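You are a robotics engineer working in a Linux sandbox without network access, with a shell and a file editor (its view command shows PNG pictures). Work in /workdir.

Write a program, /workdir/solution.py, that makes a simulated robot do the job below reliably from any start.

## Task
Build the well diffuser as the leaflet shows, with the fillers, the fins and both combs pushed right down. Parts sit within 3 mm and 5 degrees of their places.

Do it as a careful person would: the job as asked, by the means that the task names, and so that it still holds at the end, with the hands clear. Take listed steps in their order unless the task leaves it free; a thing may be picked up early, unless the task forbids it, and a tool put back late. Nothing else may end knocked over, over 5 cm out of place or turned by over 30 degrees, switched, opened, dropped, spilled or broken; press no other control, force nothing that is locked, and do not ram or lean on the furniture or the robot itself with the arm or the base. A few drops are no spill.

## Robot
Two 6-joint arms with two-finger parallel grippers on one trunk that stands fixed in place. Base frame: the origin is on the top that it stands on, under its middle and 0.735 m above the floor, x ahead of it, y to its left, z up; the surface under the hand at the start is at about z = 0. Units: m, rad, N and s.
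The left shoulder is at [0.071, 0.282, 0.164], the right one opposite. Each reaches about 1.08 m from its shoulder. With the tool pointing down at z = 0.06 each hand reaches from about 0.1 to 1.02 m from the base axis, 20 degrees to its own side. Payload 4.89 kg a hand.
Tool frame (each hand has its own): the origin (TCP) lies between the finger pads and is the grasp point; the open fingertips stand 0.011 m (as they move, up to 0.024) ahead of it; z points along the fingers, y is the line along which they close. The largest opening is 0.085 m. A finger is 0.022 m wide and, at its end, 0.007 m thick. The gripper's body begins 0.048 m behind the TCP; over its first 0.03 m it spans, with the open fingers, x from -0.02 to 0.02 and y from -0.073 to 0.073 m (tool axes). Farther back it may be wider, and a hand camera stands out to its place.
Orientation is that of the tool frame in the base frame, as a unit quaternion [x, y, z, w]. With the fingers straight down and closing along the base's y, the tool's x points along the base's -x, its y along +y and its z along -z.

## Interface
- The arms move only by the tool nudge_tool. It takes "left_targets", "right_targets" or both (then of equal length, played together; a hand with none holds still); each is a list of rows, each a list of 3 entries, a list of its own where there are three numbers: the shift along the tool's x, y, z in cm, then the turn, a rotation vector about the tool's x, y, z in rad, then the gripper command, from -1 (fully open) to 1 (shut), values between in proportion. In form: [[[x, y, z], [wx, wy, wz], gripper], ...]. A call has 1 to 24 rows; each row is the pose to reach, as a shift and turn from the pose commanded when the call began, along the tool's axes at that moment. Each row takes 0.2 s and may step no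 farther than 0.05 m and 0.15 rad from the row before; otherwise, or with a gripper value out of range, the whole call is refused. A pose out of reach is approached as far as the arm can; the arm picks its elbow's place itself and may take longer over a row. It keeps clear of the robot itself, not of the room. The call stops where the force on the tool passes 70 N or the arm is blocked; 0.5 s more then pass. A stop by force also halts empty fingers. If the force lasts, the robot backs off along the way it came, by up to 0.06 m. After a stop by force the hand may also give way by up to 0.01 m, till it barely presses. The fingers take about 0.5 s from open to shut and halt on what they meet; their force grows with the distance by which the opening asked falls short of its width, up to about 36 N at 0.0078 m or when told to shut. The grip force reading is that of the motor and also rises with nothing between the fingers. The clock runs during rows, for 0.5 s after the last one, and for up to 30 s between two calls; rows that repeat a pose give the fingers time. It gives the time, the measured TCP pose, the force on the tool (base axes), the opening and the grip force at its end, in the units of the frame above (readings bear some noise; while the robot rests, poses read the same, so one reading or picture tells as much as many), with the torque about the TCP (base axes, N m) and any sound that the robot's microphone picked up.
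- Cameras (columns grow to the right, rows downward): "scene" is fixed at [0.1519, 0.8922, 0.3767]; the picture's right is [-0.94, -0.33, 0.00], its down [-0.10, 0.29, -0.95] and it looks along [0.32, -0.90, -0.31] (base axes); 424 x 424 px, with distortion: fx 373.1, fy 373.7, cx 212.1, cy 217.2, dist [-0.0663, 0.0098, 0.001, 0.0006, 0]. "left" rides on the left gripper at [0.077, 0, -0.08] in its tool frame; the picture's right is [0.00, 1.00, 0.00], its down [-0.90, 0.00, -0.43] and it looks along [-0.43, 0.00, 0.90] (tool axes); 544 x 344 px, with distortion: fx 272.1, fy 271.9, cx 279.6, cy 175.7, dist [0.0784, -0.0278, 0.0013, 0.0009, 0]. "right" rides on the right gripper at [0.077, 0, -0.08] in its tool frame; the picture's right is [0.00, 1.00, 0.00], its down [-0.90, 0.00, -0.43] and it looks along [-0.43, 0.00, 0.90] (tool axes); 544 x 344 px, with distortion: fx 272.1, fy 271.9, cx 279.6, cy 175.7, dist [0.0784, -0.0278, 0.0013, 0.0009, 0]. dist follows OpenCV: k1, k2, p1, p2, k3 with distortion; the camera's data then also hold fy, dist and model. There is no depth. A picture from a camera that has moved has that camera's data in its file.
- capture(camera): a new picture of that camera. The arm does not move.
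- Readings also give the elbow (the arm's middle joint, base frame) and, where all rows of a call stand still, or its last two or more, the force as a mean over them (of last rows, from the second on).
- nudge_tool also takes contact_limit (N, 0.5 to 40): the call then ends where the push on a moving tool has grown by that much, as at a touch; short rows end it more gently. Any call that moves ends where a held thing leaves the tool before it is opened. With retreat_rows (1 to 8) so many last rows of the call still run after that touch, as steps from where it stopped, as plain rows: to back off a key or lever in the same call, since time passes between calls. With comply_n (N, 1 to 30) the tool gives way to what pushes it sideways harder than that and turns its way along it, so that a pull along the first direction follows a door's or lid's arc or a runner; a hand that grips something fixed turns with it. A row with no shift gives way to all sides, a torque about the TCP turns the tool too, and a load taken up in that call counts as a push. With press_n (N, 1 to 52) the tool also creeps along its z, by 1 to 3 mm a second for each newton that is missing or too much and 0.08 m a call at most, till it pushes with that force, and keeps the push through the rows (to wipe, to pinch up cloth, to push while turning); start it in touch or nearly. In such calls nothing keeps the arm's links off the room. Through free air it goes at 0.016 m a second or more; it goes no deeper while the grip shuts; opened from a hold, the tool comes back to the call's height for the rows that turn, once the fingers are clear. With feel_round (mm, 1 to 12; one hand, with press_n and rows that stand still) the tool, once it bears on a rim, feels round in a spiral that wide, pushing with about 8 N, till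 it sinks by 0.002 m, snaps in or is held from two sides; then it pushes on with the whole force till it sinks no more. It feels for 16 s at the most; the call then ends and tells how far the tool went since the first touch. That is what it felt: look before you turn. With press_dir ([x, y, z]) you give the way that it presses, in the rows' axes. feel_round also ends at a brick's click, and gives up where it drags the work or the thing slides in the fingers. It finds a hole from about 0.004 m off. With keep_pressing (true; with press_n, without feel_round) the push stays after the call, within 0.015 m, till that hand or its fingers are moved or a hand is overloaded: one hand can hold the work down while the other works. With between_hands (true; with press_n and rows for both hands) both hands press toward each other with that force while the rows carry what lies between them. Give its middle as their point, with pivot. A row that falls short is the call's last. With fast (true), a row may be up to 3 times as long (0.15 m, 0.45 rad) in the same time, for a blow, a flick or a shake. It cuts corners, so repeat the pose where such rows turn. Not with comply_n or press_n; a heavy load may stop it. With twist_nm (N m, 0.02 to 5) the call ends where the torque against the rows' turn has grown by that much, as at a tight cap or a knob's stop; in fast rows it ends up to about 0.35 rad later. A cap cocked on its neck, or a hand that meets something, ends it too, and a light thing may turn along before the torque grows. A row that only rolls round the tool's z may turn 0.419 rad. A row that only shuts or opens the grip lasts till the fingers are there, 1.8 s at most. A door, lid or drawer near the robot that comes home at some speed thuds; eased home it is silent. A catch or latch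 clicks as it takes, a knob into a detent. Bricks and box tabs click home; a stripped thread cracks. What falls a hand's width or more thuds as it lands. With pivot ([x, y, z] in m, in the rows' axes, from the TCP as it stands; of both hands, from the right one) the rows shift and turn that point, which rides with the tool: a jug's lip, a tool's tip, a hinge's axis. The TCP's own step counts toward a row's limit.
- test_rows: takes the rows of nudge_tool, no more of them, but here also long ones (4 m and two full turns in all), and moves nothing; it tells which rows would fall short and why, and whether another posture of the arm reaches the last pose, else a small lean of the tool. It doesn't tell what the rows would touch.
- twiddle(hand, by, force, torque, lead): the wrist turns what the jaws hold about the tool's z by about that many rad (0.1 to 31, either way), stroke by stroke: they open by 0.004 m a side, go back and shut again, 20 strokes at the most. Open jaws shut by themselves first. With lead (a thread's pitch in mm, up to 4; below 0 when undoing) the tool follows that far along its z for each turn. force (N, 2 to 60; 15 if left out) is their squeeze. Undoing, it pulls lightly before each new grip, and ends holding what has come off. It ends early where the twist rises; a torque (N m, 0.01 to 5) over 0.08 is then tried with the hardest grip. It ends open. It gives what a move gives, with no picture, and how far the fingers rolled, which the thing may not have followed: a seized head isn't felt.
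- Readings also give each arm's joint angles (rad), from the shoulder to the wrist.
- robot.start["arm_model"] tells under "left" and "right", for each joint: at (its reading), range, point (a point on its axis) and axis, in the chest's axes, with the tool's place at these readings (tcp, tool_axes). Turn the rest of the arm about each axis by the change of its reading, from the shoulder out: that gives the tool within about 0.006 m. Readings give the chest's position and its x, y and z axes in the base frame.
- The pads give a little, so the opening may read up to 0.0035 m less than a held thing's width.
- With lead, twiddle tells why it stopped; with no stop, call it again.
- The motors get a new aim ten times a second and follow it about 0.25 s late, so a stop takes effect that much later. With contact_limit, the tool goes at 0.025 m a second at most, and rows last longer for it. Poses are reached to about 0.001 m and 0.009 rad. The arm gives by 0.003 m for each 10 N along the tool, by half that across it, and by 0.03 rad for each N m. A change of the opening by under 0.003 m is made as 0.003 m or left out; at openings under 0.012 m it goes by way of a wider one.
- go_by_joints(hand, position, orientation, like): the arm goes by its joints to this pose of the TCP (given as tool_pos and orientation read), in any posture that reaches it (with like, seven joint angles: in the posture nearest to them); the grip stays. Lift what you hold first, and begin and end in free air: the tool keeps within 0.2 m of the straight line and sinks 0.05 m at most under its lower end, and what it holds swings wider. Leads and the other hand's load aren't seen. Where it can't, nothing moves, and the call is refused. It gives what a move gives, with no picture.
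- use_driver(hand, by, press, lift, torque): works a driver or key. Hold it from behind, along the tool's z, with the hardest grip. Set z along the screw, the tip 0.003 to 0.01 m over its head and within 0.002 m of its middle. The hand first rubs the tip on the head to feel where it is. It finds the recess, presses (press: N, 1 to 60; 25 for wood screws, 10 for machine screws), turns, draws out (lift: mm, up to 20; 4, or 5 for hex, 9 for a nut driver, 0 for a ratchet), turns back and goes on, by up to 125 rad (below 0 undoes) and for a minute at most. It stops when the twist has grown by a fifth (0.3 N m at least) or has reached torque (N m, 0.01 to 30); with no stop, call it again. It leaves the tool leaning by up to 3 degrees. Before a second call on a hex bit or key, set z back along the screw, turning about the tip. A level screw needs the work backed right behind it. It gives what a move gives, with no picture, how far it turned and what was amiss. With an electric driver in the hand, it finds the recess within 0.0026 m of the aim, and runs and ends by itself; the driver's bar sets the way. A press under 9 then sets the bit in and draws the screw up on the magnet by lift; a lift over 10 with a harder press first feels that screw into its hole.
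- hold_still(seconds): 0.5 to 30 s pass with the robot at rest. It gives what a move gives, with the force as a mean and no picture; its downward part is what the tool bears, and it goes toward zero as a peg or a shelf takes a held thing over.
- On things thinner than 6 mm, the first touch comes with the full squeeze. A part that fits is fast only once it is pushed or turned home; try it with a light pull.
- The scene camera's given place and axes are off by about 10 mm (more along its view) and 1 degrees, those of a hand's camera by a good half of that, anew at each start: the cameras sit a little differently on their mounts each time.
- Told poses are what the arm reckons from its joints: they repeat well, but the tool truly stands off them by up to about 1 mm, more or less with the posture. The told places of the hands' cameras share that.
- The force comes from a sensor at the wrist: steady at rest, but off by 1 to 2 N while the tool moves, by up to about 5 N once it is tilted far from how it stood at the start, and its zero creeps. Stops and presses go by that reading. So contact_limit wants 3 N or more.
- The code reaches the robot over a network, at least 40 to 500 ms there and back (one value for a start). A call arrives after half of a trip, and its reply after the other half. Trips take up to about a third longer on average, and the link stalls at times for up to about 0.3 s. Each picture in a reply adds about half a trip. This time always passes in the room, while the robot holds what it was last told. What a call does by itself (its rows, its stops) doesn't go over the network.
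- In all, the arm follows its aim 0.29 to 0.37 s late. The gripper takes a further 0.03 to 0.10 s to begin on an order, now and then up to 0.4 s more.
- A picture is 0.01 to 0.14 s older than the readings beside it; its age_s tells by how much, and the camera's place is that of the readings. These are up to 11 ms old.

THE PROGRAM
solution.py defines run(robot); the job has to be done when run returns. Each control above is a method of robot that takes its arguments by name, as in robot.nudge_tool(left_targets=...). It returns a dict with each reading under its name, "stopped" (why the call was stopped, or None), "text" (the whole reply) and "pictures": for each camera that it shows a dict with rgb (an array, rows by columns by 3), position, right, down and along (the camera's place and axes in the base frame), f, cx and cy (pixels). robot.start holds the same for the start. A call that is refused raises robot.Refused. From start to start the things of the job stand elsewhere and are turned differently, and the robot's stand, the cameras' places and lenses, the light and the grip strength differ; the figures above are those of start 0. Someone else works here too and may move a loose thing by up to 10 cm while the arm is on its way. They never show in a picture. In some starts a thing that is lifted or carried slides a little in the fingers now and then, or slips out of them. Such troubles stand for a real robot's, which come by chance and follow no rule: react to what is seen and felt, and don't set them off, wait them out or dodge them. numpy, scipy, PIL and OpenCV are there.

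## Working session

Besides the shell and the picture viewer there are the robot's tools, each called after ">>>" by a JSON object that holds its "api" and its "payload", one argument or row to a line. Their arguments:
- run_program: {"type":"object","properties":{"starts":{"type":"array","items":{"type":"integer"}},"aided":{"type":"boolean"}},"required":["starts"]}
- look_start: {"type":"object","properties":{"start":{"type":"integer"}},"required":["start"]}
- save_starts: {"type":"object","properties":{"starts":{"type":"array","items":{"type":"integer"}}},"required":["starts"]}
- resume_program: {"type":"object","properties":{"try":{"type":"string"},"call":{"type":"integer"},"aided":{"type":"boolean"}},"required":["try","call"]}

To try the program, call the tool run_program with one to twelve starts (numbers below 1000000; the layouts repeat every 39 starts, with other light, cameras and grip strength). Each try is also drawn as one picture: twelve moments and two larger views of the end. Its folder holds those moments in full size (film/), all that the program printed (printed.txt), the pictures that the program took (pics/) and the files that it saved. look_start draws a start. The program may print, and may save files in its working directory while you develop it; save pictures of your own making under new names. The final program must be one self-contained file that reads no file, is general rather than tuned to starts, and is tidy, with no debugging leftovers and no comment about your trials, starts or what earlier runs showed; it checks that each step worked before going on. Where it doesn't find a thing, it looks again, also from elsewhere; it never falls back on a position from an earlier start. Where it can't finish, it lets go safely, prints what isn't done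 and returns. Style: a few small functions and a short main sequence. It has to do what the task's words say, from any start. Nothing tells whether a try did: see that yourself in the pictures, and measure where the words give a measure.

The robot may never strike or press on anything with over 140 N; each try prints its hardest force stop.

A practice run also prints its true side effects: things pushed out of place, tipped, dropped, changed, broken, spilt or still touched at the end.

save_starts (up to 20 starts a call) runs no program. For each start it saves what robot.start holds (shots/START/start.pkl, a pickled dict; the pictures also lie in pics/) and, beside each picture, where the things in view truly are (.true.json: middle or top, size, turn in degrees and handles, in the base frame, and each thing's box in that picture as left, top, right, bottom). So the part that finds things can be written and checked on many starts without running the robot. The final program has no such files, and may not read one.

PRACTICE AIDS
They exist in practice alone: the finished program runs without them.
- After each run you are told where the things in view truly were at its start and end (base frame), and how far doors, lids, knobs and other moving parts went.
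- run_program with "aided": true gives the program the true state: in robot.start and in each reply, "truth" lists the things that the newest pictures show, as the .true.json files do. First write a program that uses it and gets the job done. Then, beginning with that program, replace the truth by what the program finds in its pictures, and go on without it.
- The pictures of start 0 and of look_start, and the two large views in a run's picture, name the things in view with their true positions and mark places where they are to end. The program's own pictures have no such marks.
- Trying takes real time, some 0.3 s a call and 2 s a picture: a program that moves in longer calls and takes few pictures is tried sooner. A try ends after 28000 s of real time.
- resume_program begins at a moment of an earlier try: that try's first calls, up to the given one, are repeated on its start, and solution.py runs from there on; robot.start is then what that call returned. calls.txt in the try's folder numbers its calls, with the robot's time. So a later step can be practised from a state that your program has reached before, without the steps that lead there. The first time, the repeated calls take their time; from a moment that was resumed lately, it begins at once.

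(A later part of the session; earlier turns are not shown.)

```bash
cd /workdir; cat src/e_bench.py
```

```text
# ---------------------------------------------------------------- the bench

SURVEY = [(0.3, 0.25), (0.28, -0.2), (0.4, -0.35), (0.25, -0.7), (0.4, 0.05), (0.12, -0.12), (0.3, 0.6)]
ROUND_TRIP = [(0, 0.35, 0.42, 0), (0.6, 0.3, 0.3, -0.08), (1.4, 0.3, 0.24, 0), (0, -0.1, 0.24, 0.06),  # yaw, pitch, distance, aside
              (-1.3, 0.3, 0.24, 0), (-0.6, 0, 0.26, 0), (-1.5, -0.25, 0.28, 0), (1.5, -0.25, 0.28, 0)]
MAST = (0.0, 0.0)
SURE = 0.8  # the score from which the pose of a fallen part is trusted


class Bench:
    """What is known of the things on the bench, and the two arms that work there."""

    def __init__(self, robot):
        self.arms = [Arm(robot, "left"), Arm(robot, "right")]
        self.board = None
        self.fitted = []  # in the board's frame
        self.loose = []
        self.stray = None  # a part that has fallen
        self.stands = {}

    def assembly(self):
        return [] if self.board is None else [box.moved(self.board) for box in (BOARD, *self.fitted)]

    def solids(self, without=None):
        return [box for box in (*self.assembly(), *self.loose, *self.stands.values(), self.stray) if box and box is not without]

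    def remove(self, part):
        self.loose, self.stray = [other for other in self.loose if other is not part], None

    def other(self, arm):
        return self.arms[arm is self.arms[0]]

    def nearest_first(self, at):
        return sorted(self.arms, key=lambda arm: np.linalg.norm(arm.base - at[:2]))

    # ------------------------------------------------------------ room to move

    def shoulder_free(self, arm, headings, without=None):
        """Whether the shoulder's housing misses the tall parts while the arm turns through these headings."""
        swept = np.array([(*arm.shoulder(h), 0.077) for h in (arm.heading(arm.aim), *np.linspace(min(headings), max(headings), 50))])
        gaps = [box.distance(swept) for box in self.solids(without) if box.height > 0.077]
        return all(gap.min() > min(0.028, gap[0] - 0.002) for gap in gaps)

    def load_free(self, arm, way, load):
        """Whether a held part misses the robot's own columns along a way."""
        other = self.other(arm)
        for A, B in zip(way, way[1:]):
            for T in (between(A, B, s) for s in (0, 0.33, 0.67, 1)):
                box, z = load.moved(T), (T @ load.place)[2, 3]
                spots = [(*foot, z) for foot in (MAST, arm.base, other.base)]
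                spots += [(*one.shoulder(one.heading(tool)), max(z, 0.12)) for one, tool in ((arm, T), (other, other.tool))]
                if np.any(box.distance(spots) < (0.05, 0.08, 0.08, 0.075, 0.075)):
                    return False
        return True

    def hand_room(self, T, width, without=None):
        """The least gap between the hand and the bench top or any known thing."""
        hand = [box.moved(T) for box in hand_boxes(width)]
        gaps = [box.corners()[:, 2].min() for box in hand]
        for thing in self.solids(without) + dowels(self.board):
            if thing.distance(T[:3, 3]) < 0.2:
                points = thing.edges(thing.place[:3, 3] + (0, 0, 1))[:, :3]
                gaps += [min(box.distance(points).min(), thing.distance(box.corners()).min()) for box in hand]
        return min(gaps)

    def clearing(self, way, load):
        """The height of the hand at which a held part just clears the things along a way."""
        spots = np.vstack([np.linspace(A[:3, 3], B[:3, 3], 4) for A, B in zip(way, way[1:])]) * (1, 1, 0)
        reach = np.linalg.norm(load.corners(), axis=1).max()
        top = max([box.height for box in self.solids() if box.distance(spots).min() < reach + 0.04], default=0)
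        hang = max(T[2, 3] - load.moved(T).corners()[:, 2].min() for T in way)
        return top + hang + 0.02 + 0.12 * load.size[0]

    def ways(self, arm, start, goal, height=TRAVEL_HEIGHT, load=None):
        """Ways between two poses that keep off the wall and keep a held part clear: direct, by a hub, or swinging wide."""
        def route(height, by_hub, radius):
            stops = [start, arm.facing(-0.3 * arm.out, 0.4, height + 0.05), goal] if by_hub else [start, goal]
            return [T for leg in zip(stops, stops[1:]) for T in arm.route(*leg, height, radius)]

        for shape in ((False, 0.32), (True, 0.32), (False, 0.43)):
            way = route(height, *shape)
            if load is not None:
                way = route(self.clearing(way, load), *shape)
            if max(map(past_wall, way)) <= past_wall(start) + 0.01 and (load is None or self.load_free(arm, way, load)):
                yield way

    def way_to(self, arm, goal, height=TRAVEL_HEIGHT, load=None, beyond=(), without=None):
        """A way that the arm can take to a pose and on through some more, or None."""
        if any(past_wall(T) for T in (goal, *beyond)):
            return None
        for way in self.ways(arm, arm.aim, goal, height, load):
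            whole = [*way, *beyond]
            if not self.shoulder_free(arm, [arm.heading(T) for T in whole], without):
                return None
            if arm.reaches(whole):
                return way
        return None

    def travel(self, arm, goal, height=TRAVEL_HEIGHT, load=None, beyond=()):
        way = self.way_to(arm, goal, height, load, beyond)
        return way is not None and arm.move(*way)

    def park(self, arm, turn=1.3):
        """Swing an arm up and outwards, as far as its shoulder has room."""
        if arm.parked >= turn:
            return
        now = arm.heading(arm.tool)
        if self.board is None:
            heading = arm.out * max(arm.out * now, 0)
        else:
            headings = arm.out * np.arange(turn, -0.5, -0.1)
            heading = next((h for h in headings if self.shoulder_free(arm, [now, h - 0.05, h + 0.05])), now)
        way = next(filter(None, (self.way_to(arm, arm.facing(heading, 0.46, HIGH), height) for height in (0.3, TRAVEL_HEIGHT, HIGH))), None)
        if way is None:
            raise Stuck(f"the {arm.side} arm cannot make room")
        if not arm.move(*way):  # something unseen is in the way
            there = arm.heading(arm.tool)
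            self.travel(arm, arm.facing(there + np.clip(now - there, -0.3, 0.3), 0.46, HIGH), 0.3)
        arm.parked = turn

    def take_over(self, arm, part=None):
        """Park the other arm, and farther round if a part stands at its foot."""
        other = self.other(arm)
        self.park(other, 2.4 if part and part.distance((*other.base, part.place[2, 3])) < 0.22 else 1.3)

    # ------------------------------------------------------------ finding things

    def overviews(self, first=None):
        """Pictures from high up, over one spot after another."""
        for x, y in ([] if first is None else [first[:2]]) + SURVEY:
            spot = min(x, 0.41 - 0.12 * abs(y)), y
            for arm in self.nearest_first(np.array(spot)):
                self.take_over(arm)
                arm.opening = 0.016
                if any(self.travel(arm, aimed((*spot, 0), 0.54, yaw, 0.35), 0.32) for yaw in (0, -1.0 * arm.out)):
                    yield arm, arm.look()
                    break

    def views_round(self, arm, at, turn=0.0):
        """Pictures of a spot from several sides."""
        arm.opening = 0.016
        towards = np.arctan2(*(at[:2] - arm.base)[::-1]) + turn
        for yaw, pitch, distance, aside in ROUND_TRIP:
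            if self.travel(arm, aimed(apply(flat(*at, towards), (0, aside, 0)), distance, towards + yaw, pitch), 0.16):
                yield arm.look()

    def side_views(self, arm):
        """Pictures from either side of where the hand is, to which it comes back each time."""
        above = arm.aim
        for way in (1, -1):
            if self.travel(arm, above @ shift(y=0.08 * way), 0):
                view = arm.look()
                if not self.travel(arm, above, 0):
                    return
                yield view

    def spot_board(self, view):
        """Take the empty board's rough pose from a picture that shows enough of it."""
        mask = ndimage.grey_closing(evidence(view, "beech"), 9)
        for near, _ in blobs(view, mask > 0.7, BOARD_TOP, 0.1):
            score, place = locate(view, mask, [BOARD], near, 0.12, HALF_TURN, 0.004, 0.012)
            note("board outline", score)  #D
            if score > 0.5 and fit_board(view, place, [], [], (0.01, 0.01, 0.02, 1e-6, 1e-6, 0.1), (5, 4, 3, 2))[0] > 0.5:
                self.board = place
                return True
        return False

    def spot_parts(self, view, kind):
        """Add the parts of a kind that a picture shows to the loose ones."""
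        known = [box for box in self.solids() if getattr(box, "kind", None) != kind and box is not self.stands.get(kind)]
        count = self.missing(kind) if kind in ROWS else 1
        for score, place in sorted(sightings(view, kind, count, known), key=lambda sighting: -sighting[0]):
            parts = [part.moved(place) for part in standing(kind, count)]
            if score < 0.45 or not self.missing(kind) or any(box.distance(parts[0].place[:3, 3]) < 0.01 for box in self.loose):
                continue
            share = 1
            if kind not in ROWS:
                parts[0].place, share, _ = fit_pose([view], parts[0].outline, parts[0].place, LEVEL, known, (3, 2, 2))
            note("sighting", kind, score, share, place[:2, 3])  #D
            if share > 0.65:
                self.loose += parts
                if kind in ROWS and count == ROWS[kind][0]:
                    self.stands[kind] = Box(ROWS[kind][2], place @ shift(z=ROWS[kind][2][2] / 2))

    def missing(self, kind):
        return sum(want == kind for want, _ in LEAFLET) - sum(part.kind == kind for part in (*self.fitted, *self.loose))

    def survey(self):
        """Find the board, learn from it how the cameras sit, and find the parts."""
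        seen = []
        for arm, view in self.overviews():
            seen.append((arm, view))
            if self.board is None and not self.spot_board(view):
                continue
            while seen:
                arm, view = seen.pop()
                self.calibrate(arm)
                view.mount = arm.mount
                for kind in ("fin", "comb", "low filler", "middling filler", "high filler"):
                    if self.missing(kind):
                        self.spot_parts(view, kind)
            if not any(self.missing(kind) for kind in KINDS):
                break
        if self.board is None:
            raise Stuck("the board was not found")
        for arm in self.arms:
            self.calibrate(arm)
        if "fin" in self.stands:
            self.search("fin", self.stands["fin"].place[:3, 3])

    def search(self, kind, first=None):
        """Look anew for the loose parts of a kind; False, with nothing changed, if none is seen standing."""
        before = self.loose
        for _, view in self.overviews(first):
            self.loose = [part for part in before if part.kind != kind]
            self.spot_parts(view, kind)
            if any(part.kind == kind for part in self.loose):
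                return True
            self.loose = before
        return False

    def look_round(self, kind, near, likely, turn):
        """Look from all round at a spot; gives the best guess at a fallen part there, if any, and how sure that is."""
        views = []
        for arm in self.nearest_first(near):
            if len(views) < 5 and np.linalg.norm(arm.base - near[:2]) < 0.85 and self.calibrate(arm):
                self.take_over(arm)
                views += self.views_round(arm, np.array([*near[:2], 0.03]), turn)
        if len(views) < 2:
            return None, 0
        if np.linalg.norm(self.board[:2, 3] - near[:2]) < 0.25:
            self.sight_board(views[0])
        return locate_stray(views, kind, self.solids(), near, likely)

    def find_stray(self, kind, near, likely):
        """Find a part that has fallen near some spot; while there is a doubt, look again and then farther afield."""
        afield = sorted((np.array([*spot, 0]) for spot in SURVEY), key=lambda spot: np.linalg.norm(spot - near))
        best, found = 0.4, None
        for k, turn in enumerate((0, 0.3, -0.3, 0, 0.3, -0.3, 0)):
            part, score = self.look_round(kind, near, [found.place, *likely] if found else likely, turn)
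            if part: note("stray", score, part.place[:3, 3], part.place[2, :3]); true_stray(part)  #D
            central = part is None or np.linalg.norm(part.place[:2, 3] - near[:2]) < 0.1
            if score > best or central and score > SURE:
                best, found = score, part
            if central and best > SURE:
                break
            near = (found or part).place[:3, 3] if part and (k < 2 or best > SURE) else afield.pop(0)
        if not found:
            raise Stuck(f"a fallen {kind} was not found")
        self.stray = found

    def calibrate(self, arm):
        """Look at the board from several sides to learn how this hand's camera sits."""
        if arm.calibrated or np.linalg.norm(self.board[:2, 3] - arm.base) > 0.85:
            return arm.calibrated
        self.take_over(arm)
        views = []
        for view in self.views_round(arm, apply(self.board, (0, 0, BOARD_TOP))):
            if views or self.fitted or self.spot_board(view):
                board, share, _ = calibrate(views + [view], self.board, self.fitted)
                note("calibrating", arm.side, len(views), share, board[:2, 3], yaw_of(board), (inv(CAMERA_MOUNT) @ view.mount)[:3, 3] * 1e3)  #D
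                views = views + [view] if share > 0.85 else []
                if views:
                    self.board, arm.mount = board, view.mount
            if len(views) == 5:
                break
        arm.calibrated = len(views) >= 4
        return arm.calibrated

    def sight_board(self, view, hidden=()):
        """Measure the board anew, which may have been moved; False if the picture does not show it well."""
        mask, outline = evidence(view, "any", hidden), self.board
        for reach, turn in ((0.11, 0.5), (0.05, 0.2), (0.02, 0.08)):
            yaws = yaw_of(outline) + np.linspace(-turn, turn, 11)
            _, outline = locate(view, mask, [BOARD, *self.fitted], outline[:2, 3], reach, yaws, 0.0025, 0.012)
        share, board = fit_board(view, self.board, self.fitted, hidden, LEVEL, (4, 2, 2))
        if apart(BOARD, outline, board) > 0.012 or share < 0.7:
            share, board = max((share, board), fit_board(view, outline, self.fitted, hidden, LEVEL, (8, 4, 2, 2)), key=lambda fit: fit[0])
        note("board", share, "outline %.0f" % (apart(BOARD, outline, board) * 1e3), (inv(self.board) @ board)[:2, 3] * 1e3, yaw_of(inv(self.board) @ board) * 1e3)  #D
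        if share > (0.55 if apart(BOARD, outline, board) < 0.012 else 0.75):
            self.board = board
            return True
        return False

    def sight_part(self, arm, part):
        """Measure anew a standing part under the hand; False if it is not about where it was."""
        above = arm.look()
        for beside in self.side_views(arm) if part.thin else [None]:
            place = fit_standing(above, beside, part, self.assembly(), self.solids(part))
            if place is not None:
                part.place = place
                return True
        return False

    def sits(self, arm, kind, side):
        """Whether a part under the hand is seen in its place."""
        above = arm.look()
        leans(above)  #D
        self.sight_board(above, [Part(kind, self.board @ side)])
        part = Part(kind, self.board @ side)
        if part.thin:
            return any(seated(above, beside, part, self.assembly()) for beside in self.side_views(arm))
        top = [[(x, y, part.size[2] / 2) for x in np.linspace(-0.036, 0.036, 40)] for y in (-0.004, 0.004)]
        found = sample(evidence(above, part.wood), above.project(apply(part.place, top)), 0.5)
        note("check", np.sum(found > 0.5), np.sum(found < 0.5))  #D
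        return np.sum(found > 0.5) > 1.5 * np.sum(found < 0.5) + 8

    def inspect(self):
        """Take the hand up clear of the finished work, and have a last look at it."""
        arm = next(arm for arm in self.nearest_first(self.board[:3, 3]) if arm.calibrated)
        self.take_over(arm)
        if not any(self.sight_board(view) for view in self.views_round(arm, self.board[:3, 3])):
            raise Stuck("the finished work does not look as the leaflet shows")
```

```bash
cd /workdir; cat src/f_job.py
```

```text
# ---------------------------------------------------------------- taking a part

LOOK_BACK = 0.09
FLIP = flat(0, 0, 0, np.pi)
TOP, FOOT = np.eye(4), UPSIDE_DOWN  # the sides from which a hand may come, as turns of the part's z axis
FLANKS = [pose(turn=(k * np.pi / 2, 0, 0)) for k in (1, -1)]
ENDS = [pose(turn=(0, k * np.pi / 2, 0)) for k in (1, -1)]


def gripped_width(part, grip):
    return np.abs(grip[:3, 1]) @ part.size


def from_top(grip):
    return grip[2, 2] < -0.5


def grip_pose(part, side, offset, lean, depth):
    """A tool pose in the part's frame, with the fingertips some depth along its faces."""
    _, width, height = part.size @ np.abs(side[:3, :3])
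    tips = hand_down((offset, 0, height / 2 - min(depth, height - 0.0025) + 0.011 * abs(np.sin(lean))), 0, lean)
    return side @ tips @ shift(z=-fingertip(width))


def grips(bench, part, home, sides, leans):
    """Grips that leave the hand room at both ends of the carry, the plainest first; each either way round."""
    def roomy(grip):
        width = gripped_width(part, grip)
        return ((part.place @ grip)[2, 2] < -0.64 and bench.hand_room(part.place @ grip, width, part) > 0.001
                and (not from_top(grip) or bench.hand_room(bench.board @ home @ grip, width, part) > 0.001))

    usual = {"fin": (-0.016, 0.014, -0.046), "comb": (-0.068, 0, 0.068)}.get(part.kind, (0, 0.03, -0.03))
    for_handing_over = (-0.034, 0.034) + (0, -0.38 * part.size[0]) * part.thin
    depths = min(0.02, part.size[2] - 0.008), 0.0135, 0.0105
    for side in sides:
        endwise = abs(side[0, 2]) > 0.5
        for lean, offset in [(0, 0)] if endwise else product(leans, usual if side is TOP else for_handing_over):
            found = [next(filter(roomy, (grip_pose(part, turned, offset, lean, depth) for depth in depths)), None)
                     for turned in (side, side @ FLIP)]
            yield [grip for grip in found if grip is not None]


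def hover_over(bench, part, target):
    """The part's pose just above everything on the board."""
    clear = max(box.height for box in bench.assembly() + dowels(bench.board))
    return raised(target, clear + 0.11 * part.size[0] - (target[2, 3] - part.size[2] / 2))


def least_twisted(arm, place, poses):
    return sorted(poses, key=lambda T: abs(arm.twist(place @ T)))


def way_round(bench, arm, held, home, start):
    """The part's home, turned so that the arm can bring it there from some pose as it holds it, or None."""
    grip = inv(held.place)
    for side in sorted((home, home @ FLIP), key=lambda side: abs(arm.twist(bench.board @ side @ grip))):
        goal, first = bench.board @ side @ grip, bench.board @ resting_place(bench, held, side)
        hover = hover_over(bench, held, first) @ grip
        beyond = [raised(first @ grip, LOOK_BACK), first @ grip, *round_about(goal, raised(goal, LOOK_BACK))]
        if (bench.load_free(arm, beyond, held) and any(bench.ways(arm, start, hover, load=held))
                and bench.way_to(arm, hover, beyond=beyond)):
            return side
    return None


def workable(bench, arm, part, grip, home):
    """Whether the arm can take and lift a part by this grip and, if that is at its top, bring it home."""
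    goal, held = part.place @ grip, Part(part.kind, inv(grip))
    return (bench.load_free(arm, [goal, lifted(goal, TRAVEL_HEIGHT)], held)
            and bench.way_to(arm, backed_off(goal, LOOK_BACK), beyond=round_about(goal, raised(goal, 0.07)), without=part)
            and (not from_top(grip) or way_round(bench, arm, held, home, raised(goal, 0.025)) is not None))


def plans(bench, part, home):
    """Arms and grips that can bring a part home: upright if that can be done, else leaning."""
    arms = sorted(bench.arms, key=lambda arm: max(np.linalg.norm(arm.base - T[:2, 3]) for T in (part.place, bench.board))
                  + np.linalg.norm(arm.base - part.place[:2, 3]))
    for arm, leans in [(arms[0], (0, 0.25, 0.5)), (arms[1], (0, 0.25)), (arms[0], (0.75, -0.25)), (arms[1], (0.5, -0.25))]:
        if np.linalg.norm(arm.base - part.place[:2, 3]) < 1 and bench.calibrate(arm):
            bench.take_over(arm, part)
            for either_way in grips(bench, part, home, [TOP, *FLANKS, FOOT, *ENDS], leans):
                for grip in least_twisted(arm, part.place, either_way):
                    arm.opening = gripped_width(part, grip) + 0.01
                    if workable(bench, arm, part, grip, home):
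                        yield arm, grip


def squared(held):
    """A part's pose in the hand once the fingers have centred it."""
    axis = held.place[:3, np.abs(held.place[1, :3]).argmax()]
    place = pose(turn=np.cross(axis * np.sign(axis[1]), (0, 1, 0))) @ held.place
    place[1, 3] = 0
    return Part(held.kind, place)


def pinch(arm, part, grip):
    """Close in on a part and grip it; gives its pose in the hand, or None with the hand drawn back."""
    goal, width = part.place @ grip, gripped_width(part, grip)
    edgewise = width > 0.06  # then the fingers feel for what the plate lies on
    if (arm.settle(backed_off(goal, 0.03))
            and not arm.move(backed_off(goal, -0.009 * edgewise), pace=0.002 if edgewise else 0.004, contact_limit=5 if edgewise else 7)):
        arm.move(backed_off(arm.aim, max(fingertip(width) - fingertip(arm.opening) - 0.0005, 0.0005)))
    there = (inv(goal) @ arm.tool)[2, 3] > -0.0045
    note("  pinch", there, (inv(goal) @ arm.tool)[:3, 3] * 1e3, arm.force)  #D
    if there and arm.grip(width):
        return squared(part.moved(inv(arm.tool)))
    arm.fingers(width + 0.01)
    arm.move(backed_off(arm.aim, LOOK_BACK), pace=0.015)
    return None


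def take(bench, arm, part, grip):
    """Look at the part from above, grip it and lift it; gives its pose in the hand, or None."""
    bench.take_over(arm, part)
    arm.opening = gripped_width(part, grip) + 0.01
    if not bench.travel(arm, backed_off(part.place @ grip, LOOK_BACK)):
        return None
    if part is not bench.stray and not bench.sight_part(arm, part):
        return None
    held = pinch(arm, part, grip)
    if held:
        bench.remove(part)
        arm.move(raised(arm.aim, 0.025), pace=0.012)
    return held


def freeing_stroke(bench, part, normal):
    """The level shift that takes a part into the open, but not straight down its sloping face, where fingertips slide off."""
    def merit(stroke):
        gaps = np.min([box.distance(np.vstack([points + s * stroke for s in (0.2, 0.6, 1)])) for box in bench.solids(part)], 0)
        outlying = np.linalg.norm((part.place[:2, 3] + stroke[:2] - (0.32, 0)) * (1, 0.2))
        return np.sqrt(np.minimum(gaps, 0.03)).mean() - 0.15 * outlying - 10 * max(normal @ stroke - 0.012, 0)

    points = apply(part.place, LATTICE * part.size) * (1, 1, 0)
    return max((0.09 * np.array([np.cos(angle), np.sin(angle), 0]) for angle in np.arange(32) * np.pi / 16), key=merit)


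def drag_clear(bench, part):
    """Draw a part that cannot be gripped into the open, under the shut fingertips; gives where it should then lie."""
    axis = np.abs(part.place[2, :3]).argmax()
    normal = part.place[:3, axis] * np.sign(part.place[2, axis])
    stroke = freeing_stroke(bench, part, normal)
    spots = apply(part.place, np.outer((0, -0.25, 0.25), (part.size[0], 0, 0))) + normal * part.size[axis] / 2
    for lean, arm in product((0, 0.5, -0.5), bench.nearest_first(part.place[:3, 3])):
        bench.take_over(arm, part)
        arm.opening = 0
        for spot in spots + (0, 0, 0.011 * abs(lean)):
            touches = [backed_off(hand_down(spot, yaw, lean), fingertip(0)) for yaw in np.arange(12) * np.pi / 6]
            for touch in least_twisted(arm, np.eye(4), touches):
                if (min(bench.hand_room(pose(s * stroke) @ raised(touch, 0.002), 0, part) for s in (0, 0.5, 1)) > 0.001
                        and bench.travel(arm, raised(touch, 0.04), beyond=[touch, pose(stroke) @ touch])):
                    arm.move(raised(touch, -0.015), pace=0.004, contact_limit=4)
                    note("drag", stroke * 1e3, normal, (arm.tool - touch)[:3, 3] * 1e3, arm.force)  #D
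                    arm.push(5, stroke)
                    arm.move(raised(arm.aim, LOOK_BACK), pace=0.015)
                    return part.place[:3, 3] + stroke
    raise Stuck(f"the {part.kind} is out of reach")


def hold_outs(bench, arm, held, side):
    """Hold a part between the arms in one pose after another, with some side of it turned to the other hand."""
    turn = Rotation.align_vectors([(0, arm.out, 1), (0, -arm.out, 1)], [-held.place[2, :3], side[:3, 2]], (1, 10))[0]
    for x, yaw in product((0.34, 0.4), (0.25, -0.25, 0.55, -0.55)):
        goal = flat(x, 0, 0.25, yaw) @ pose(turn=turn.as_rotvec()) @ inv(held.place)
        bench.take_over(arm)
        if bench.travel(arm, goal, load=held, beyond=[backed_off(goal, LOOK_BACK + 0.04)]):
            yield held.moved(arm.tool)


def meetings(bench, giver, held, home, sides):
    """Bring the other hand before a held part, at one grip after another that is clear of the giver's."""
    taker, given = bench.other(giver), inv(held.place)
    for side in (side for side in sides if abs(side[:3, 2] @ given[:3, 2]) < 0.7):
        for part in hold_outs(bench, giver, held, side):
            for either_way in grips(bench, part, home, [side], (0,)):
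                for grip in least_twisted(taker, part.place, either_way):
                    goal, taker.opening = part.place @ grip, gripped_width(part, grip) + 0.024
                    if (abs(apply(grip - given, (0, 0, 0.015))[0]) > 0.044
                            and bench.travel(taker, backed_off(goal, LOOK_BACK), beyond=round_about(goal, backed_off(goal, 0.02)))):
                        yield part, grip


def hand_over(bench, giver, held, home, sides):
    """Pass a part to the other hand, which takes it from the first of these sides that it can."""
    taker = bench.other(giver)
    for part, grip in islice(meetings(bench, giver, held, home, sides), 4):
        note("NB", "meeting", giver.side, -grip[:3, 2], grip[:3, 3])  #D
        hand = [box.moved(giver.tool) for box in hand_boxes(giver.width)]
        if from_top(grip) and not part.thin and right_way_up([taker.look()], part, hand) is not part:
            return giver, Part(held.kind, held.place @ UPSIDE_DOWN)
        taken = pinch(taker, part, grip)
        giver.move(giver.aim)
        if taken:
            giver.fingers(giver.width + 0.01)
            for arm in (giver, taker):
                arm.move(backed_off(arm.aim, LOOK_BACK), pace=0.015)
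            bench.take_over(taker)
            return taker, taken
    raise Stuck(f"the {held.kind} cannot be handed over")


def made_ready(bench, arm, held, home):
    """Pass a part from hand to hand until one has it by its top and can put it in; gives arm, hold and place."""
    unable = None
    for _ in range(7):
        if from_top(inv(held.place)):
            side, unable = way_round(bench, arm, held, home, arm.aim), arm
            if side is not None:
                return arm, held, side
        taker = bench.other(arm)
        arm, held = hand_over(bench, arm, held, home, [TOP] * (taker.calibrated and taker is not unable) + FLANKS + ENDS)
    raise Stuck(f"the {held.kind} cannot be brought to the board")


# ---------------------------------------------------------------- putting it in

def carry(bench, arm, held, spot):
    """Bring a part over a spot on the board; gives the picture that shows it is there."""
    for _ in range(4):
        board = bench.board
        hover = hover_over(bench, held, board @ spot) @ inv(held.place) @ shift(-0.008 * (not held.thin))
        if np.linalg.norm((arm.tool - hover)[:2, 3]) < 0.05 and np.linalg.norm(turn_of(inv(arm.tool) @ hover)) < 0.1:
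            arm.move(raised(arm.aim, hover[2, 3] - arm.aim[2, 3]), hover, pace=0.01)
        elif not bench.travel(arm, hover, load=held):
            raise Stuck(f"the {held.kind} cannot be carried to the board")
        view = arm.look()
        seen = bench.sight_board(view, [held.moved(view.tool)])
        if not seen:
            arm.move(raised(hover, 0.16))
            seen = bench.sight_board(arm.look(), [held.moved(arm.tool)])
            arm.move(hover)
        if seen and apart(held, board @ spot, bench.board @ spot) < 0.003:
            truth(arm, held)  #D
            return view
    raise Stuck("the board does not stay in sight")


def filler_beside(bench, side):
    """Which way from a fin's place its neighbouring filler lies, and the height of that filler's top."""
    filler = min((part for part in bench.fitted if not part.thin), key=lambda part: abs(part.place[0, 3] - side[0, 3]))
    return np.sign(apply(inv(side), filler.place[:3, 3])[1]), filler.height


def resting_place(bench, held, side):
    """Where a part is first set down: a fin on a filler's top, a comb on the board's margin, a filler in its place."""
    if held.kind == "fin":
        way, top = filler_beside(bench, side)
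        return side @ shift(0, 0.01 * way, top - GROOVE_FLOOR)
    return side @ shift(y=-0.0195 * held.thin * np.sign(inv(side)[1, 3]))


def gauge(bench, arm, held, side):
    """Carry a part to the board and learn how it sits in the hand by now.

    A thin part is first pressed on a flat spot, which sets it straight and tells how low it hangs."""
    if not held.thin:
        return fit_held(carry(bench, arm, held, side), held)
    spot = resting_place(bench, held, side)
    carry(bench, arm, held, spot)
    goal = bench.board @ spot @ inv(held.place)
    arm.settle(raised(goal, arm.aim[2, 3] - goal[2, 3]))
    arm.move(raised(goal, -0.003), pace=0.004, contact_limit=6)
    bears = arm.push(12)
    note("  rested", (inv(bench.board @ spot)[:3, :3] @ (arm.tool - goal)[:3, 3]) * 1e3, turn_of(inv(goal) @ arm.tool) * 1e3, arm.force)  #D
    slid = (arm.tool - goal)[2, 3]
    if not (bears and -0.012 < slid < 0.02):
        return None
    if slid > 0.007:
        arm.fingers(held.size[1] + 0.008)
        arm.move(raised(arm.aim, -slid), pace=0.004, contact_limit=6)
        if not arm.grip(held.size[1]):
            raise Dropped(arm)
        arm.push(12)
    view = arm.look()
    along = (inv(bench.board @ spot) @ view.tool - inv(held.place))[0, 3]
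    held = squared(Part(held.kind, inv(view.tool) @ bench.board @ spot @ shift(along)))
    if held.kind == "comb":
        return fit_end(view, held)
    bench.sight_board(view, [held.moved(view.tool)])
    truth(arm, held)  #D
    return held


def feed_fin(bench, arm, held, side):
    """Lower a fin past its filler, the corner nearer to the hand first; slide that to the groove's end and level the fin."""
    def at(along, aside, height, tilt=0.04):
        place = bench.board @ side @ shift(end * along, aside, height - GROOVE_FLOOR) @ corner @ pose(turn=(0, end * tilt, 0))
        return place @ inv(held.place @ corner)

    end = np.copysign(1, inv(held.place)[0, 3])
    corner = shift(end * held.size[0] / 2, 0, -held.size[2] / 2)
    way, top = filler_beside(bench, side)
    away = -0.002 * way
    sway = [at(-0.003, 0.0012 * (-1) ** k, BOARD_TOP - 0.001 * k) for k in range(4)]
    arm.settle(at(-0.003, away, top + 0.004), [raised(arm.aim, 0.006)])
    return (arm.move(at(-0.003, away, top - 0.009), at(-0.003, 0, top - 0.009), at(-0.003, 0, 0.019), pace=0.003, contact_limit=10)
            and arm.move(*sway, at(-0.003, 0, 0.015), pace=0.0009, contact_limit=12)
            and arm.move(at(0.0015, 0, 0.015), at(0.0015, 0, 0.015, 0), at(0.001, 0, 0.012, 0), pace=0.0012, contact_limit=12))


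def feed_comb(bench, arm, held, side):
    """Work a comb's slots into the fins' notches, swaying it sideways; False once it is felt to stand on a fin."""
    def at(height, aside=0.0):
        return bench.board @ side @ shift(0, aside, height) @ inv(held.place)

    carry(bench, arm, held, side)
    if not (arm.settle(at(0.069)) and arm.move(at(0.035), pace=0.002, contact_limit=7)):
        return False
    force, torque = arm.force, arm.torque
    for height in (0.0305, 0.0285, 0.0265):
        arm.move(*[at(height + 0.0005 * k, 0.0018 * (-1) ** k) for k in (3, 2, 1, 0)], at(height), pace=0.002)
        note("  swayed", (inv(at(0)) @ arm.tool)[:3, 3] * 1e3, arm.force - force, (arm.torque - torque) @ arm.tool[:3, 1])  #D
        if (arm.force - force)[2] > 4.5:
            return False
    return abs((arm.torque - torque) @ arm.tool[:3, 1]) < 0.22


def insert(bench, arm, held, side):
    """Lower a held part into its place and push it home; gives how far it stays too high."""
    if held.thin and not (feed_fin if held.kind == "fin" else feed_comb)(bench, arm, held, side):
        note("  fed False", "left %.1f" % ((arm.tool - bench.board @ side @ inv(held.place))[2, 3] * 1e3))  #D
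        return np.inf
    goal = bench.board @ side @ inv(held.place)
    if not held.thin:
        arm.settle(raised(goal, 0.019))
    arm.move(goal, pace=0.002, contact_limit=7)
    note("  lowered", arm.stopped is not None, "off", (arm.tool - goal)[:3, 3] * 1e3, arm.force)  #D
    if (arm.tool - goal)[2, 3] > 0.004 and not held.thin:
        arm.push(10, feel_round=4)
        note("  felt", arm.stopped, "off", (arm.tool - goal)[:3, 3] * 1e3, arm.force)  #D
    if (arm.tool - goal)[2, 3] < 0.004 or held.kind == "comb":
        arm.push(11)
        note("  pushed", arm.stopped, "off", (arm.tool - goal)[:3, 3] * 1e3, arm.force)  #D
    return (arm.tool - goal)[2, 3]


def put(bench, arm, held, side):
    """Carry a part to its place, push it home and let go; whether it then sits there."""
    steps = (0, 0, 0.0015, -0.0015, 0.003, -0.003) if held.kind == "comb" else (0, 0, 0.005, -0.005)
    overhang = held.size[0] / 2 - abs(inv(held.place)[0, 3])  # the shorter it is, the less a raised far end lifts the hand
    for along in steps:
        gauged = gauge(bench, arm, held, side)
        held = gauged or held
        left = insert(bench, arm, held, side @ shift(along)) if gauged else np.inf
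        if left < (min(0.05 * overhang, 0.0025) if held.thin else 0.008):
            for slack in (0.01, 0.002, 0.01) if held.kind == "fin" else (0.01,):  # closing loosely stands a fin upright
                arm.fingers(held.size[1] + slack)
            arm.move(raised(arm.aim, LOOK_BACK), pace=0.015)
            if arm.aim[2, 2] > -0.93:
                bench.travel(arm, hand_down(arm.aim[:3, 3], yaw_of(arm.aim)), 0)
            sure = left < 0.0025 and held.kind != "comb"
            return bench.sits(arm, held.kind, side) and (sure or press_down(bench, arm, held.kind, side))
    raise Stuck(f"a {held.kind} does not go in")


def press_down(bench, arm, kind, side):
    """Press with the fingertips on a filler's middle or on both ends of a comb; whether it is right down."""
    arm.opening, heights = 0, []
    for x in (-3 * PITCH, 3 * PITCH) if kind == "comb" else (0,):
        tip = apply(bench.board @ side, (x, 0, KINDS[kind][0][2] / 2))
        goal = hand_down(tip + (0, 0, fingertip(0)), yaw_of(arm.aim))
        if bench.travel(arm, raised(goal, 0.015), 0.13):
            arm.move(goal, pace=0.003, contact_limit=8)
            arm.push(15)
            heights.append((arm.tool - goal)[2, 3])
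            arm.move(raised(arm.aim, 0.02))
    note("pressed down", np.array(heights) * 1e3)  #D
    return all(height < 0.0025 for height in heights)


def next_part(bench, kind):
    """A fallen part, else the loose one of this kind that stands at the near end of its row."""
    if not (bench.stray or any(part.kind == kind for part in bench.loose) or bench.search(kind)):
        raise Stuck(f"no {kind} was found")
    parts = [bench.stray] if bench.stray else [part for part in bench.loose if part.kind == kind]
    return min((parts[0], parts[-1]), key=lambda part: np.linalg.norm((part.place - bench.board)[:2, 3]))


def at_home(part, place):
    """Whether a part that was found after a mishap sits in its place after all."""
    off = inv(place) @ part.place
    return np.all(np.abs(off[:3, 3]) < (0.002, 0.0035, 0.0012)) and min(abs(off[0, 0]), off[2, 2]) > 0.9965


def install(bench, kind, home):
    """Bring a part of this kind to its place, starting anew after a mishap."""
    misses = 0
    for _ in range(12):
        part = next_part(bench, kind)
        if at_home(part, bench.board @ home):
            bench.remove(part)
            return
        choices = list(islice(plans(bench, part, home), misses + 1))
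        if (not choices or misses > 3) and (part is bench.stray or not part.thin):
            near, misses = drag_clear(bench, part), 0
            bench.remove(part)
            bench.find_stray(kind, near, [part.place])
            continue
        if not choices:
            raise Stuck(f"the {kind} is out of reach")
        arm, grip = choices[-1]
        note("==", kind, arm.side, "at", part.place[:3, 3], "grip", -grip[:3, 2], grip[:3, 3])  #D
        try:
            held = take(bench, arm, part, grip)
            misses = 0 if held else misses + 1
            if held:
                arm, held, side = made_ready(bench, arm, held, home)
                if put(bench, arm, held, side):
                    return
            elif part is not bench.stray and misses < 3 and bench.search(kind, part.place[:3, 3]):
                continue
        except Dropped as dropped:
            arm = dropped.args[0]
            note("DROPPED", kind, arm.tool[:3, 3])  #D
            arm.move(raised(arm.aim, 0.05))
        bench.remove(part)
        bench.find_stray(kind, (part.place if misses else arm.tool)[:3, 3], [part.place, bench.board @ home])
    raise Stuck(f"a {kind} could not be put in")


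def withdraw(bench, arm):
    """Lower what a hand still holds until it rests, let go, and take the hand away."""
    with suppress(Dropped):
        if arm.holding:
            arm.move(raised(arm.aim, -arm.aim[2, 3]), pace=0.005, contact_limit=5)
            arm.fingers(arm.width + 0.01)
            arm.move(raised(arm.aim, LOOK_BACK), pace=0.015)
    with suppress(Stuck, arm.robot.Refused):
        bench.park(arm)


def run(robot):
    bench = Bench(robot)
    try:
        for arm in bench.arms:
            arm.unfold()
        bench.survey()
        for kind, home in LEAFLET:
            install(bench, kind, home)
            bench.fitted.append(Part(kind, home))
        bench.inspect()
    except (Stuck, robot.Refused) as why:
        left = ", ".join(kind for kind, _ in LEAFLET[len(bench.fitted):])
        print(f"Not finished: {why}. Still to go in: {left or 'nothing'}")
        for arm in bench.arms:
            withdraw(bench, arm)
```

```bash
cd /workdir/dev; export OMP_NUM_THREADS=1 OPENBLAS_NUM_THREADS=1; time python3 fake.py 2000 110 drop=False,stage=0,count=15,jitter=0.07 2>&1 | tail -20; cat inject.py
```

```text
failed 4 of 110 calls [417.   470.75 813.  ]
4 a fallen filler was not found 2041/19/0 2051/19/0 2056/19/0 2090/19/0


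# practice only: let go of parts in mid air to rehearse the recovery
_ODDS = {0.029: 0.0, 0.004: 0.25, 0.006: 0.6}
_ROWS = (8, 24)
_rng = None
_grip, _rows = Arm.grip, Arm.move
def _grip2(self, width):
    global _rng
    _rng = _rng or np.random.default_rng(int(abs(self.robot.start["left_tool_pos"][0]) * 1e4) + _SEED)
    ok = _grip(self, width)
    again = getattr(Arm, "_just", False)
    self._left = _rng.integers(*_ROWS) if ok and not again and _rng.random() < _ODDS.get(round(width, 3), 0) else None
    return ok
Arm.grip = _grip2
_install = install
def install(*a):
    Arm._just = False; _install(*a)
_init = Arm.__init__
def _init2(self, robot, side):
    class R:
        start, Refused = robot.start, robot.Refused
        def __getattr__(s, n): return getattr(robot, n)
        def nudge_tool(s, **kw):
            key = side + "_targets"; rows = kw[key]
            if self.holding and getattr(self, "_left", None) is not None and "press_n" not in kw:
                if self._left >= len(rows): self._left -= len(rows)
                else:
                    j, g = self._left, 1 - 2 * (self.width + 0.01) / FULL_OPENING; self._left = None; Arm._just = True
                    rows = rows + [rows[-1]] * 3
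                    r = robot.nudge_tool(**{key: (rows[:j] + [[x[0], x[1], g] for x in rows[j:j + 3]])[:24]})
                    self.opening = (1 - g) / 2 * FULL_OPENING
                    note("INJECTED at row", j, "of", len(rows) - 3)
                    return dict(r, stopped="the held thing left the tool", text="the held thing left the tool")
            return robot.nudge_tool(**kw)
    _init(self, R(), side)
Arm.__init__ = _init2
_SEED = 11
real	5m33.538s
user	10m53.663s
sys	0m0.198s
```

```bash
cd /workdir/dev; export OMP_NUM_THREADS=1 OPENBLAS_NUM_THREADS=1; cat f1.py; python3 f1.py 2041 60 drop=False,stage=0,count=15,jitter=0.07 2>&1 | tail -70; wc -l fake.py
```

```text
import sys
from fake import *
ns=namespace(); opts=eval('dict(%s)'%(sys.argv[3] if len(sys.argv)>3 else ''))
for seed in sys.argv[1].split(','):
    W=trial(ns,int(seed),**opts); print('#### seed',seed,'lay',W.lay,'stage',W.stage,'board',W.board[:2,3],'%.2f'%ns['yaw_of'](W.board),W.why,getattr(W,'frames',[])[1:])
    L=[];last=None
    for l in W.log:
        key=' '.join(w for w in l.split()[1:] if not w.isdigit()) if ' test ' in l else l
        if ' test ' in l and L and ' test ' in L[-1][0]:
            L[-1][1][key[5:]]=L[-1][1].get(key[5:],0)+1
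        else: L.append([l,{key[5:]:1}] if ' test ' in l else [l,None])
    for l,d in L[-int(sys.argv[2]):]: print(l.split()[0]+' tests '+str(d).replace(' row of','')[:200] if d else l[:160])
#### seed 2041 lay 19 stage 0 board [ 0.322 -0.498] -1.56 a fallen low filler was not found ['install', 'find_stray']
[5] tests {'right body w3-shl': 9, 'right body el-col': 15}
[30] == low filler right at [ 0.087 -0.592  0.012] grip [ 0.682 -0.     0.732] [0.016 0.    0.02 ]
[50] drag [-74.832 -50.001   0.   ] [-0. -0.  1.] [  0.   0. -15.] [0. 0. 0.]
[55] tests {'right too far': 3, 'right other arm': 9}
[75] stray 0 [0.3  0.25 0.  ] [0. 0. 1.]
[92] stray 0 [0.4  0.05 0.  ] [0. 0. 1.]
[109] stray 0 [ 0.12 -0.12  0.  ] [0. 0. 1.]
[127] stray 0 [ 0.28 -0.2   0.  ] [0. 0. 1.]
[144] stray 0 [ 0.4  -0.35  0.  ] [0. 0. 1.]
227 fake.py
```

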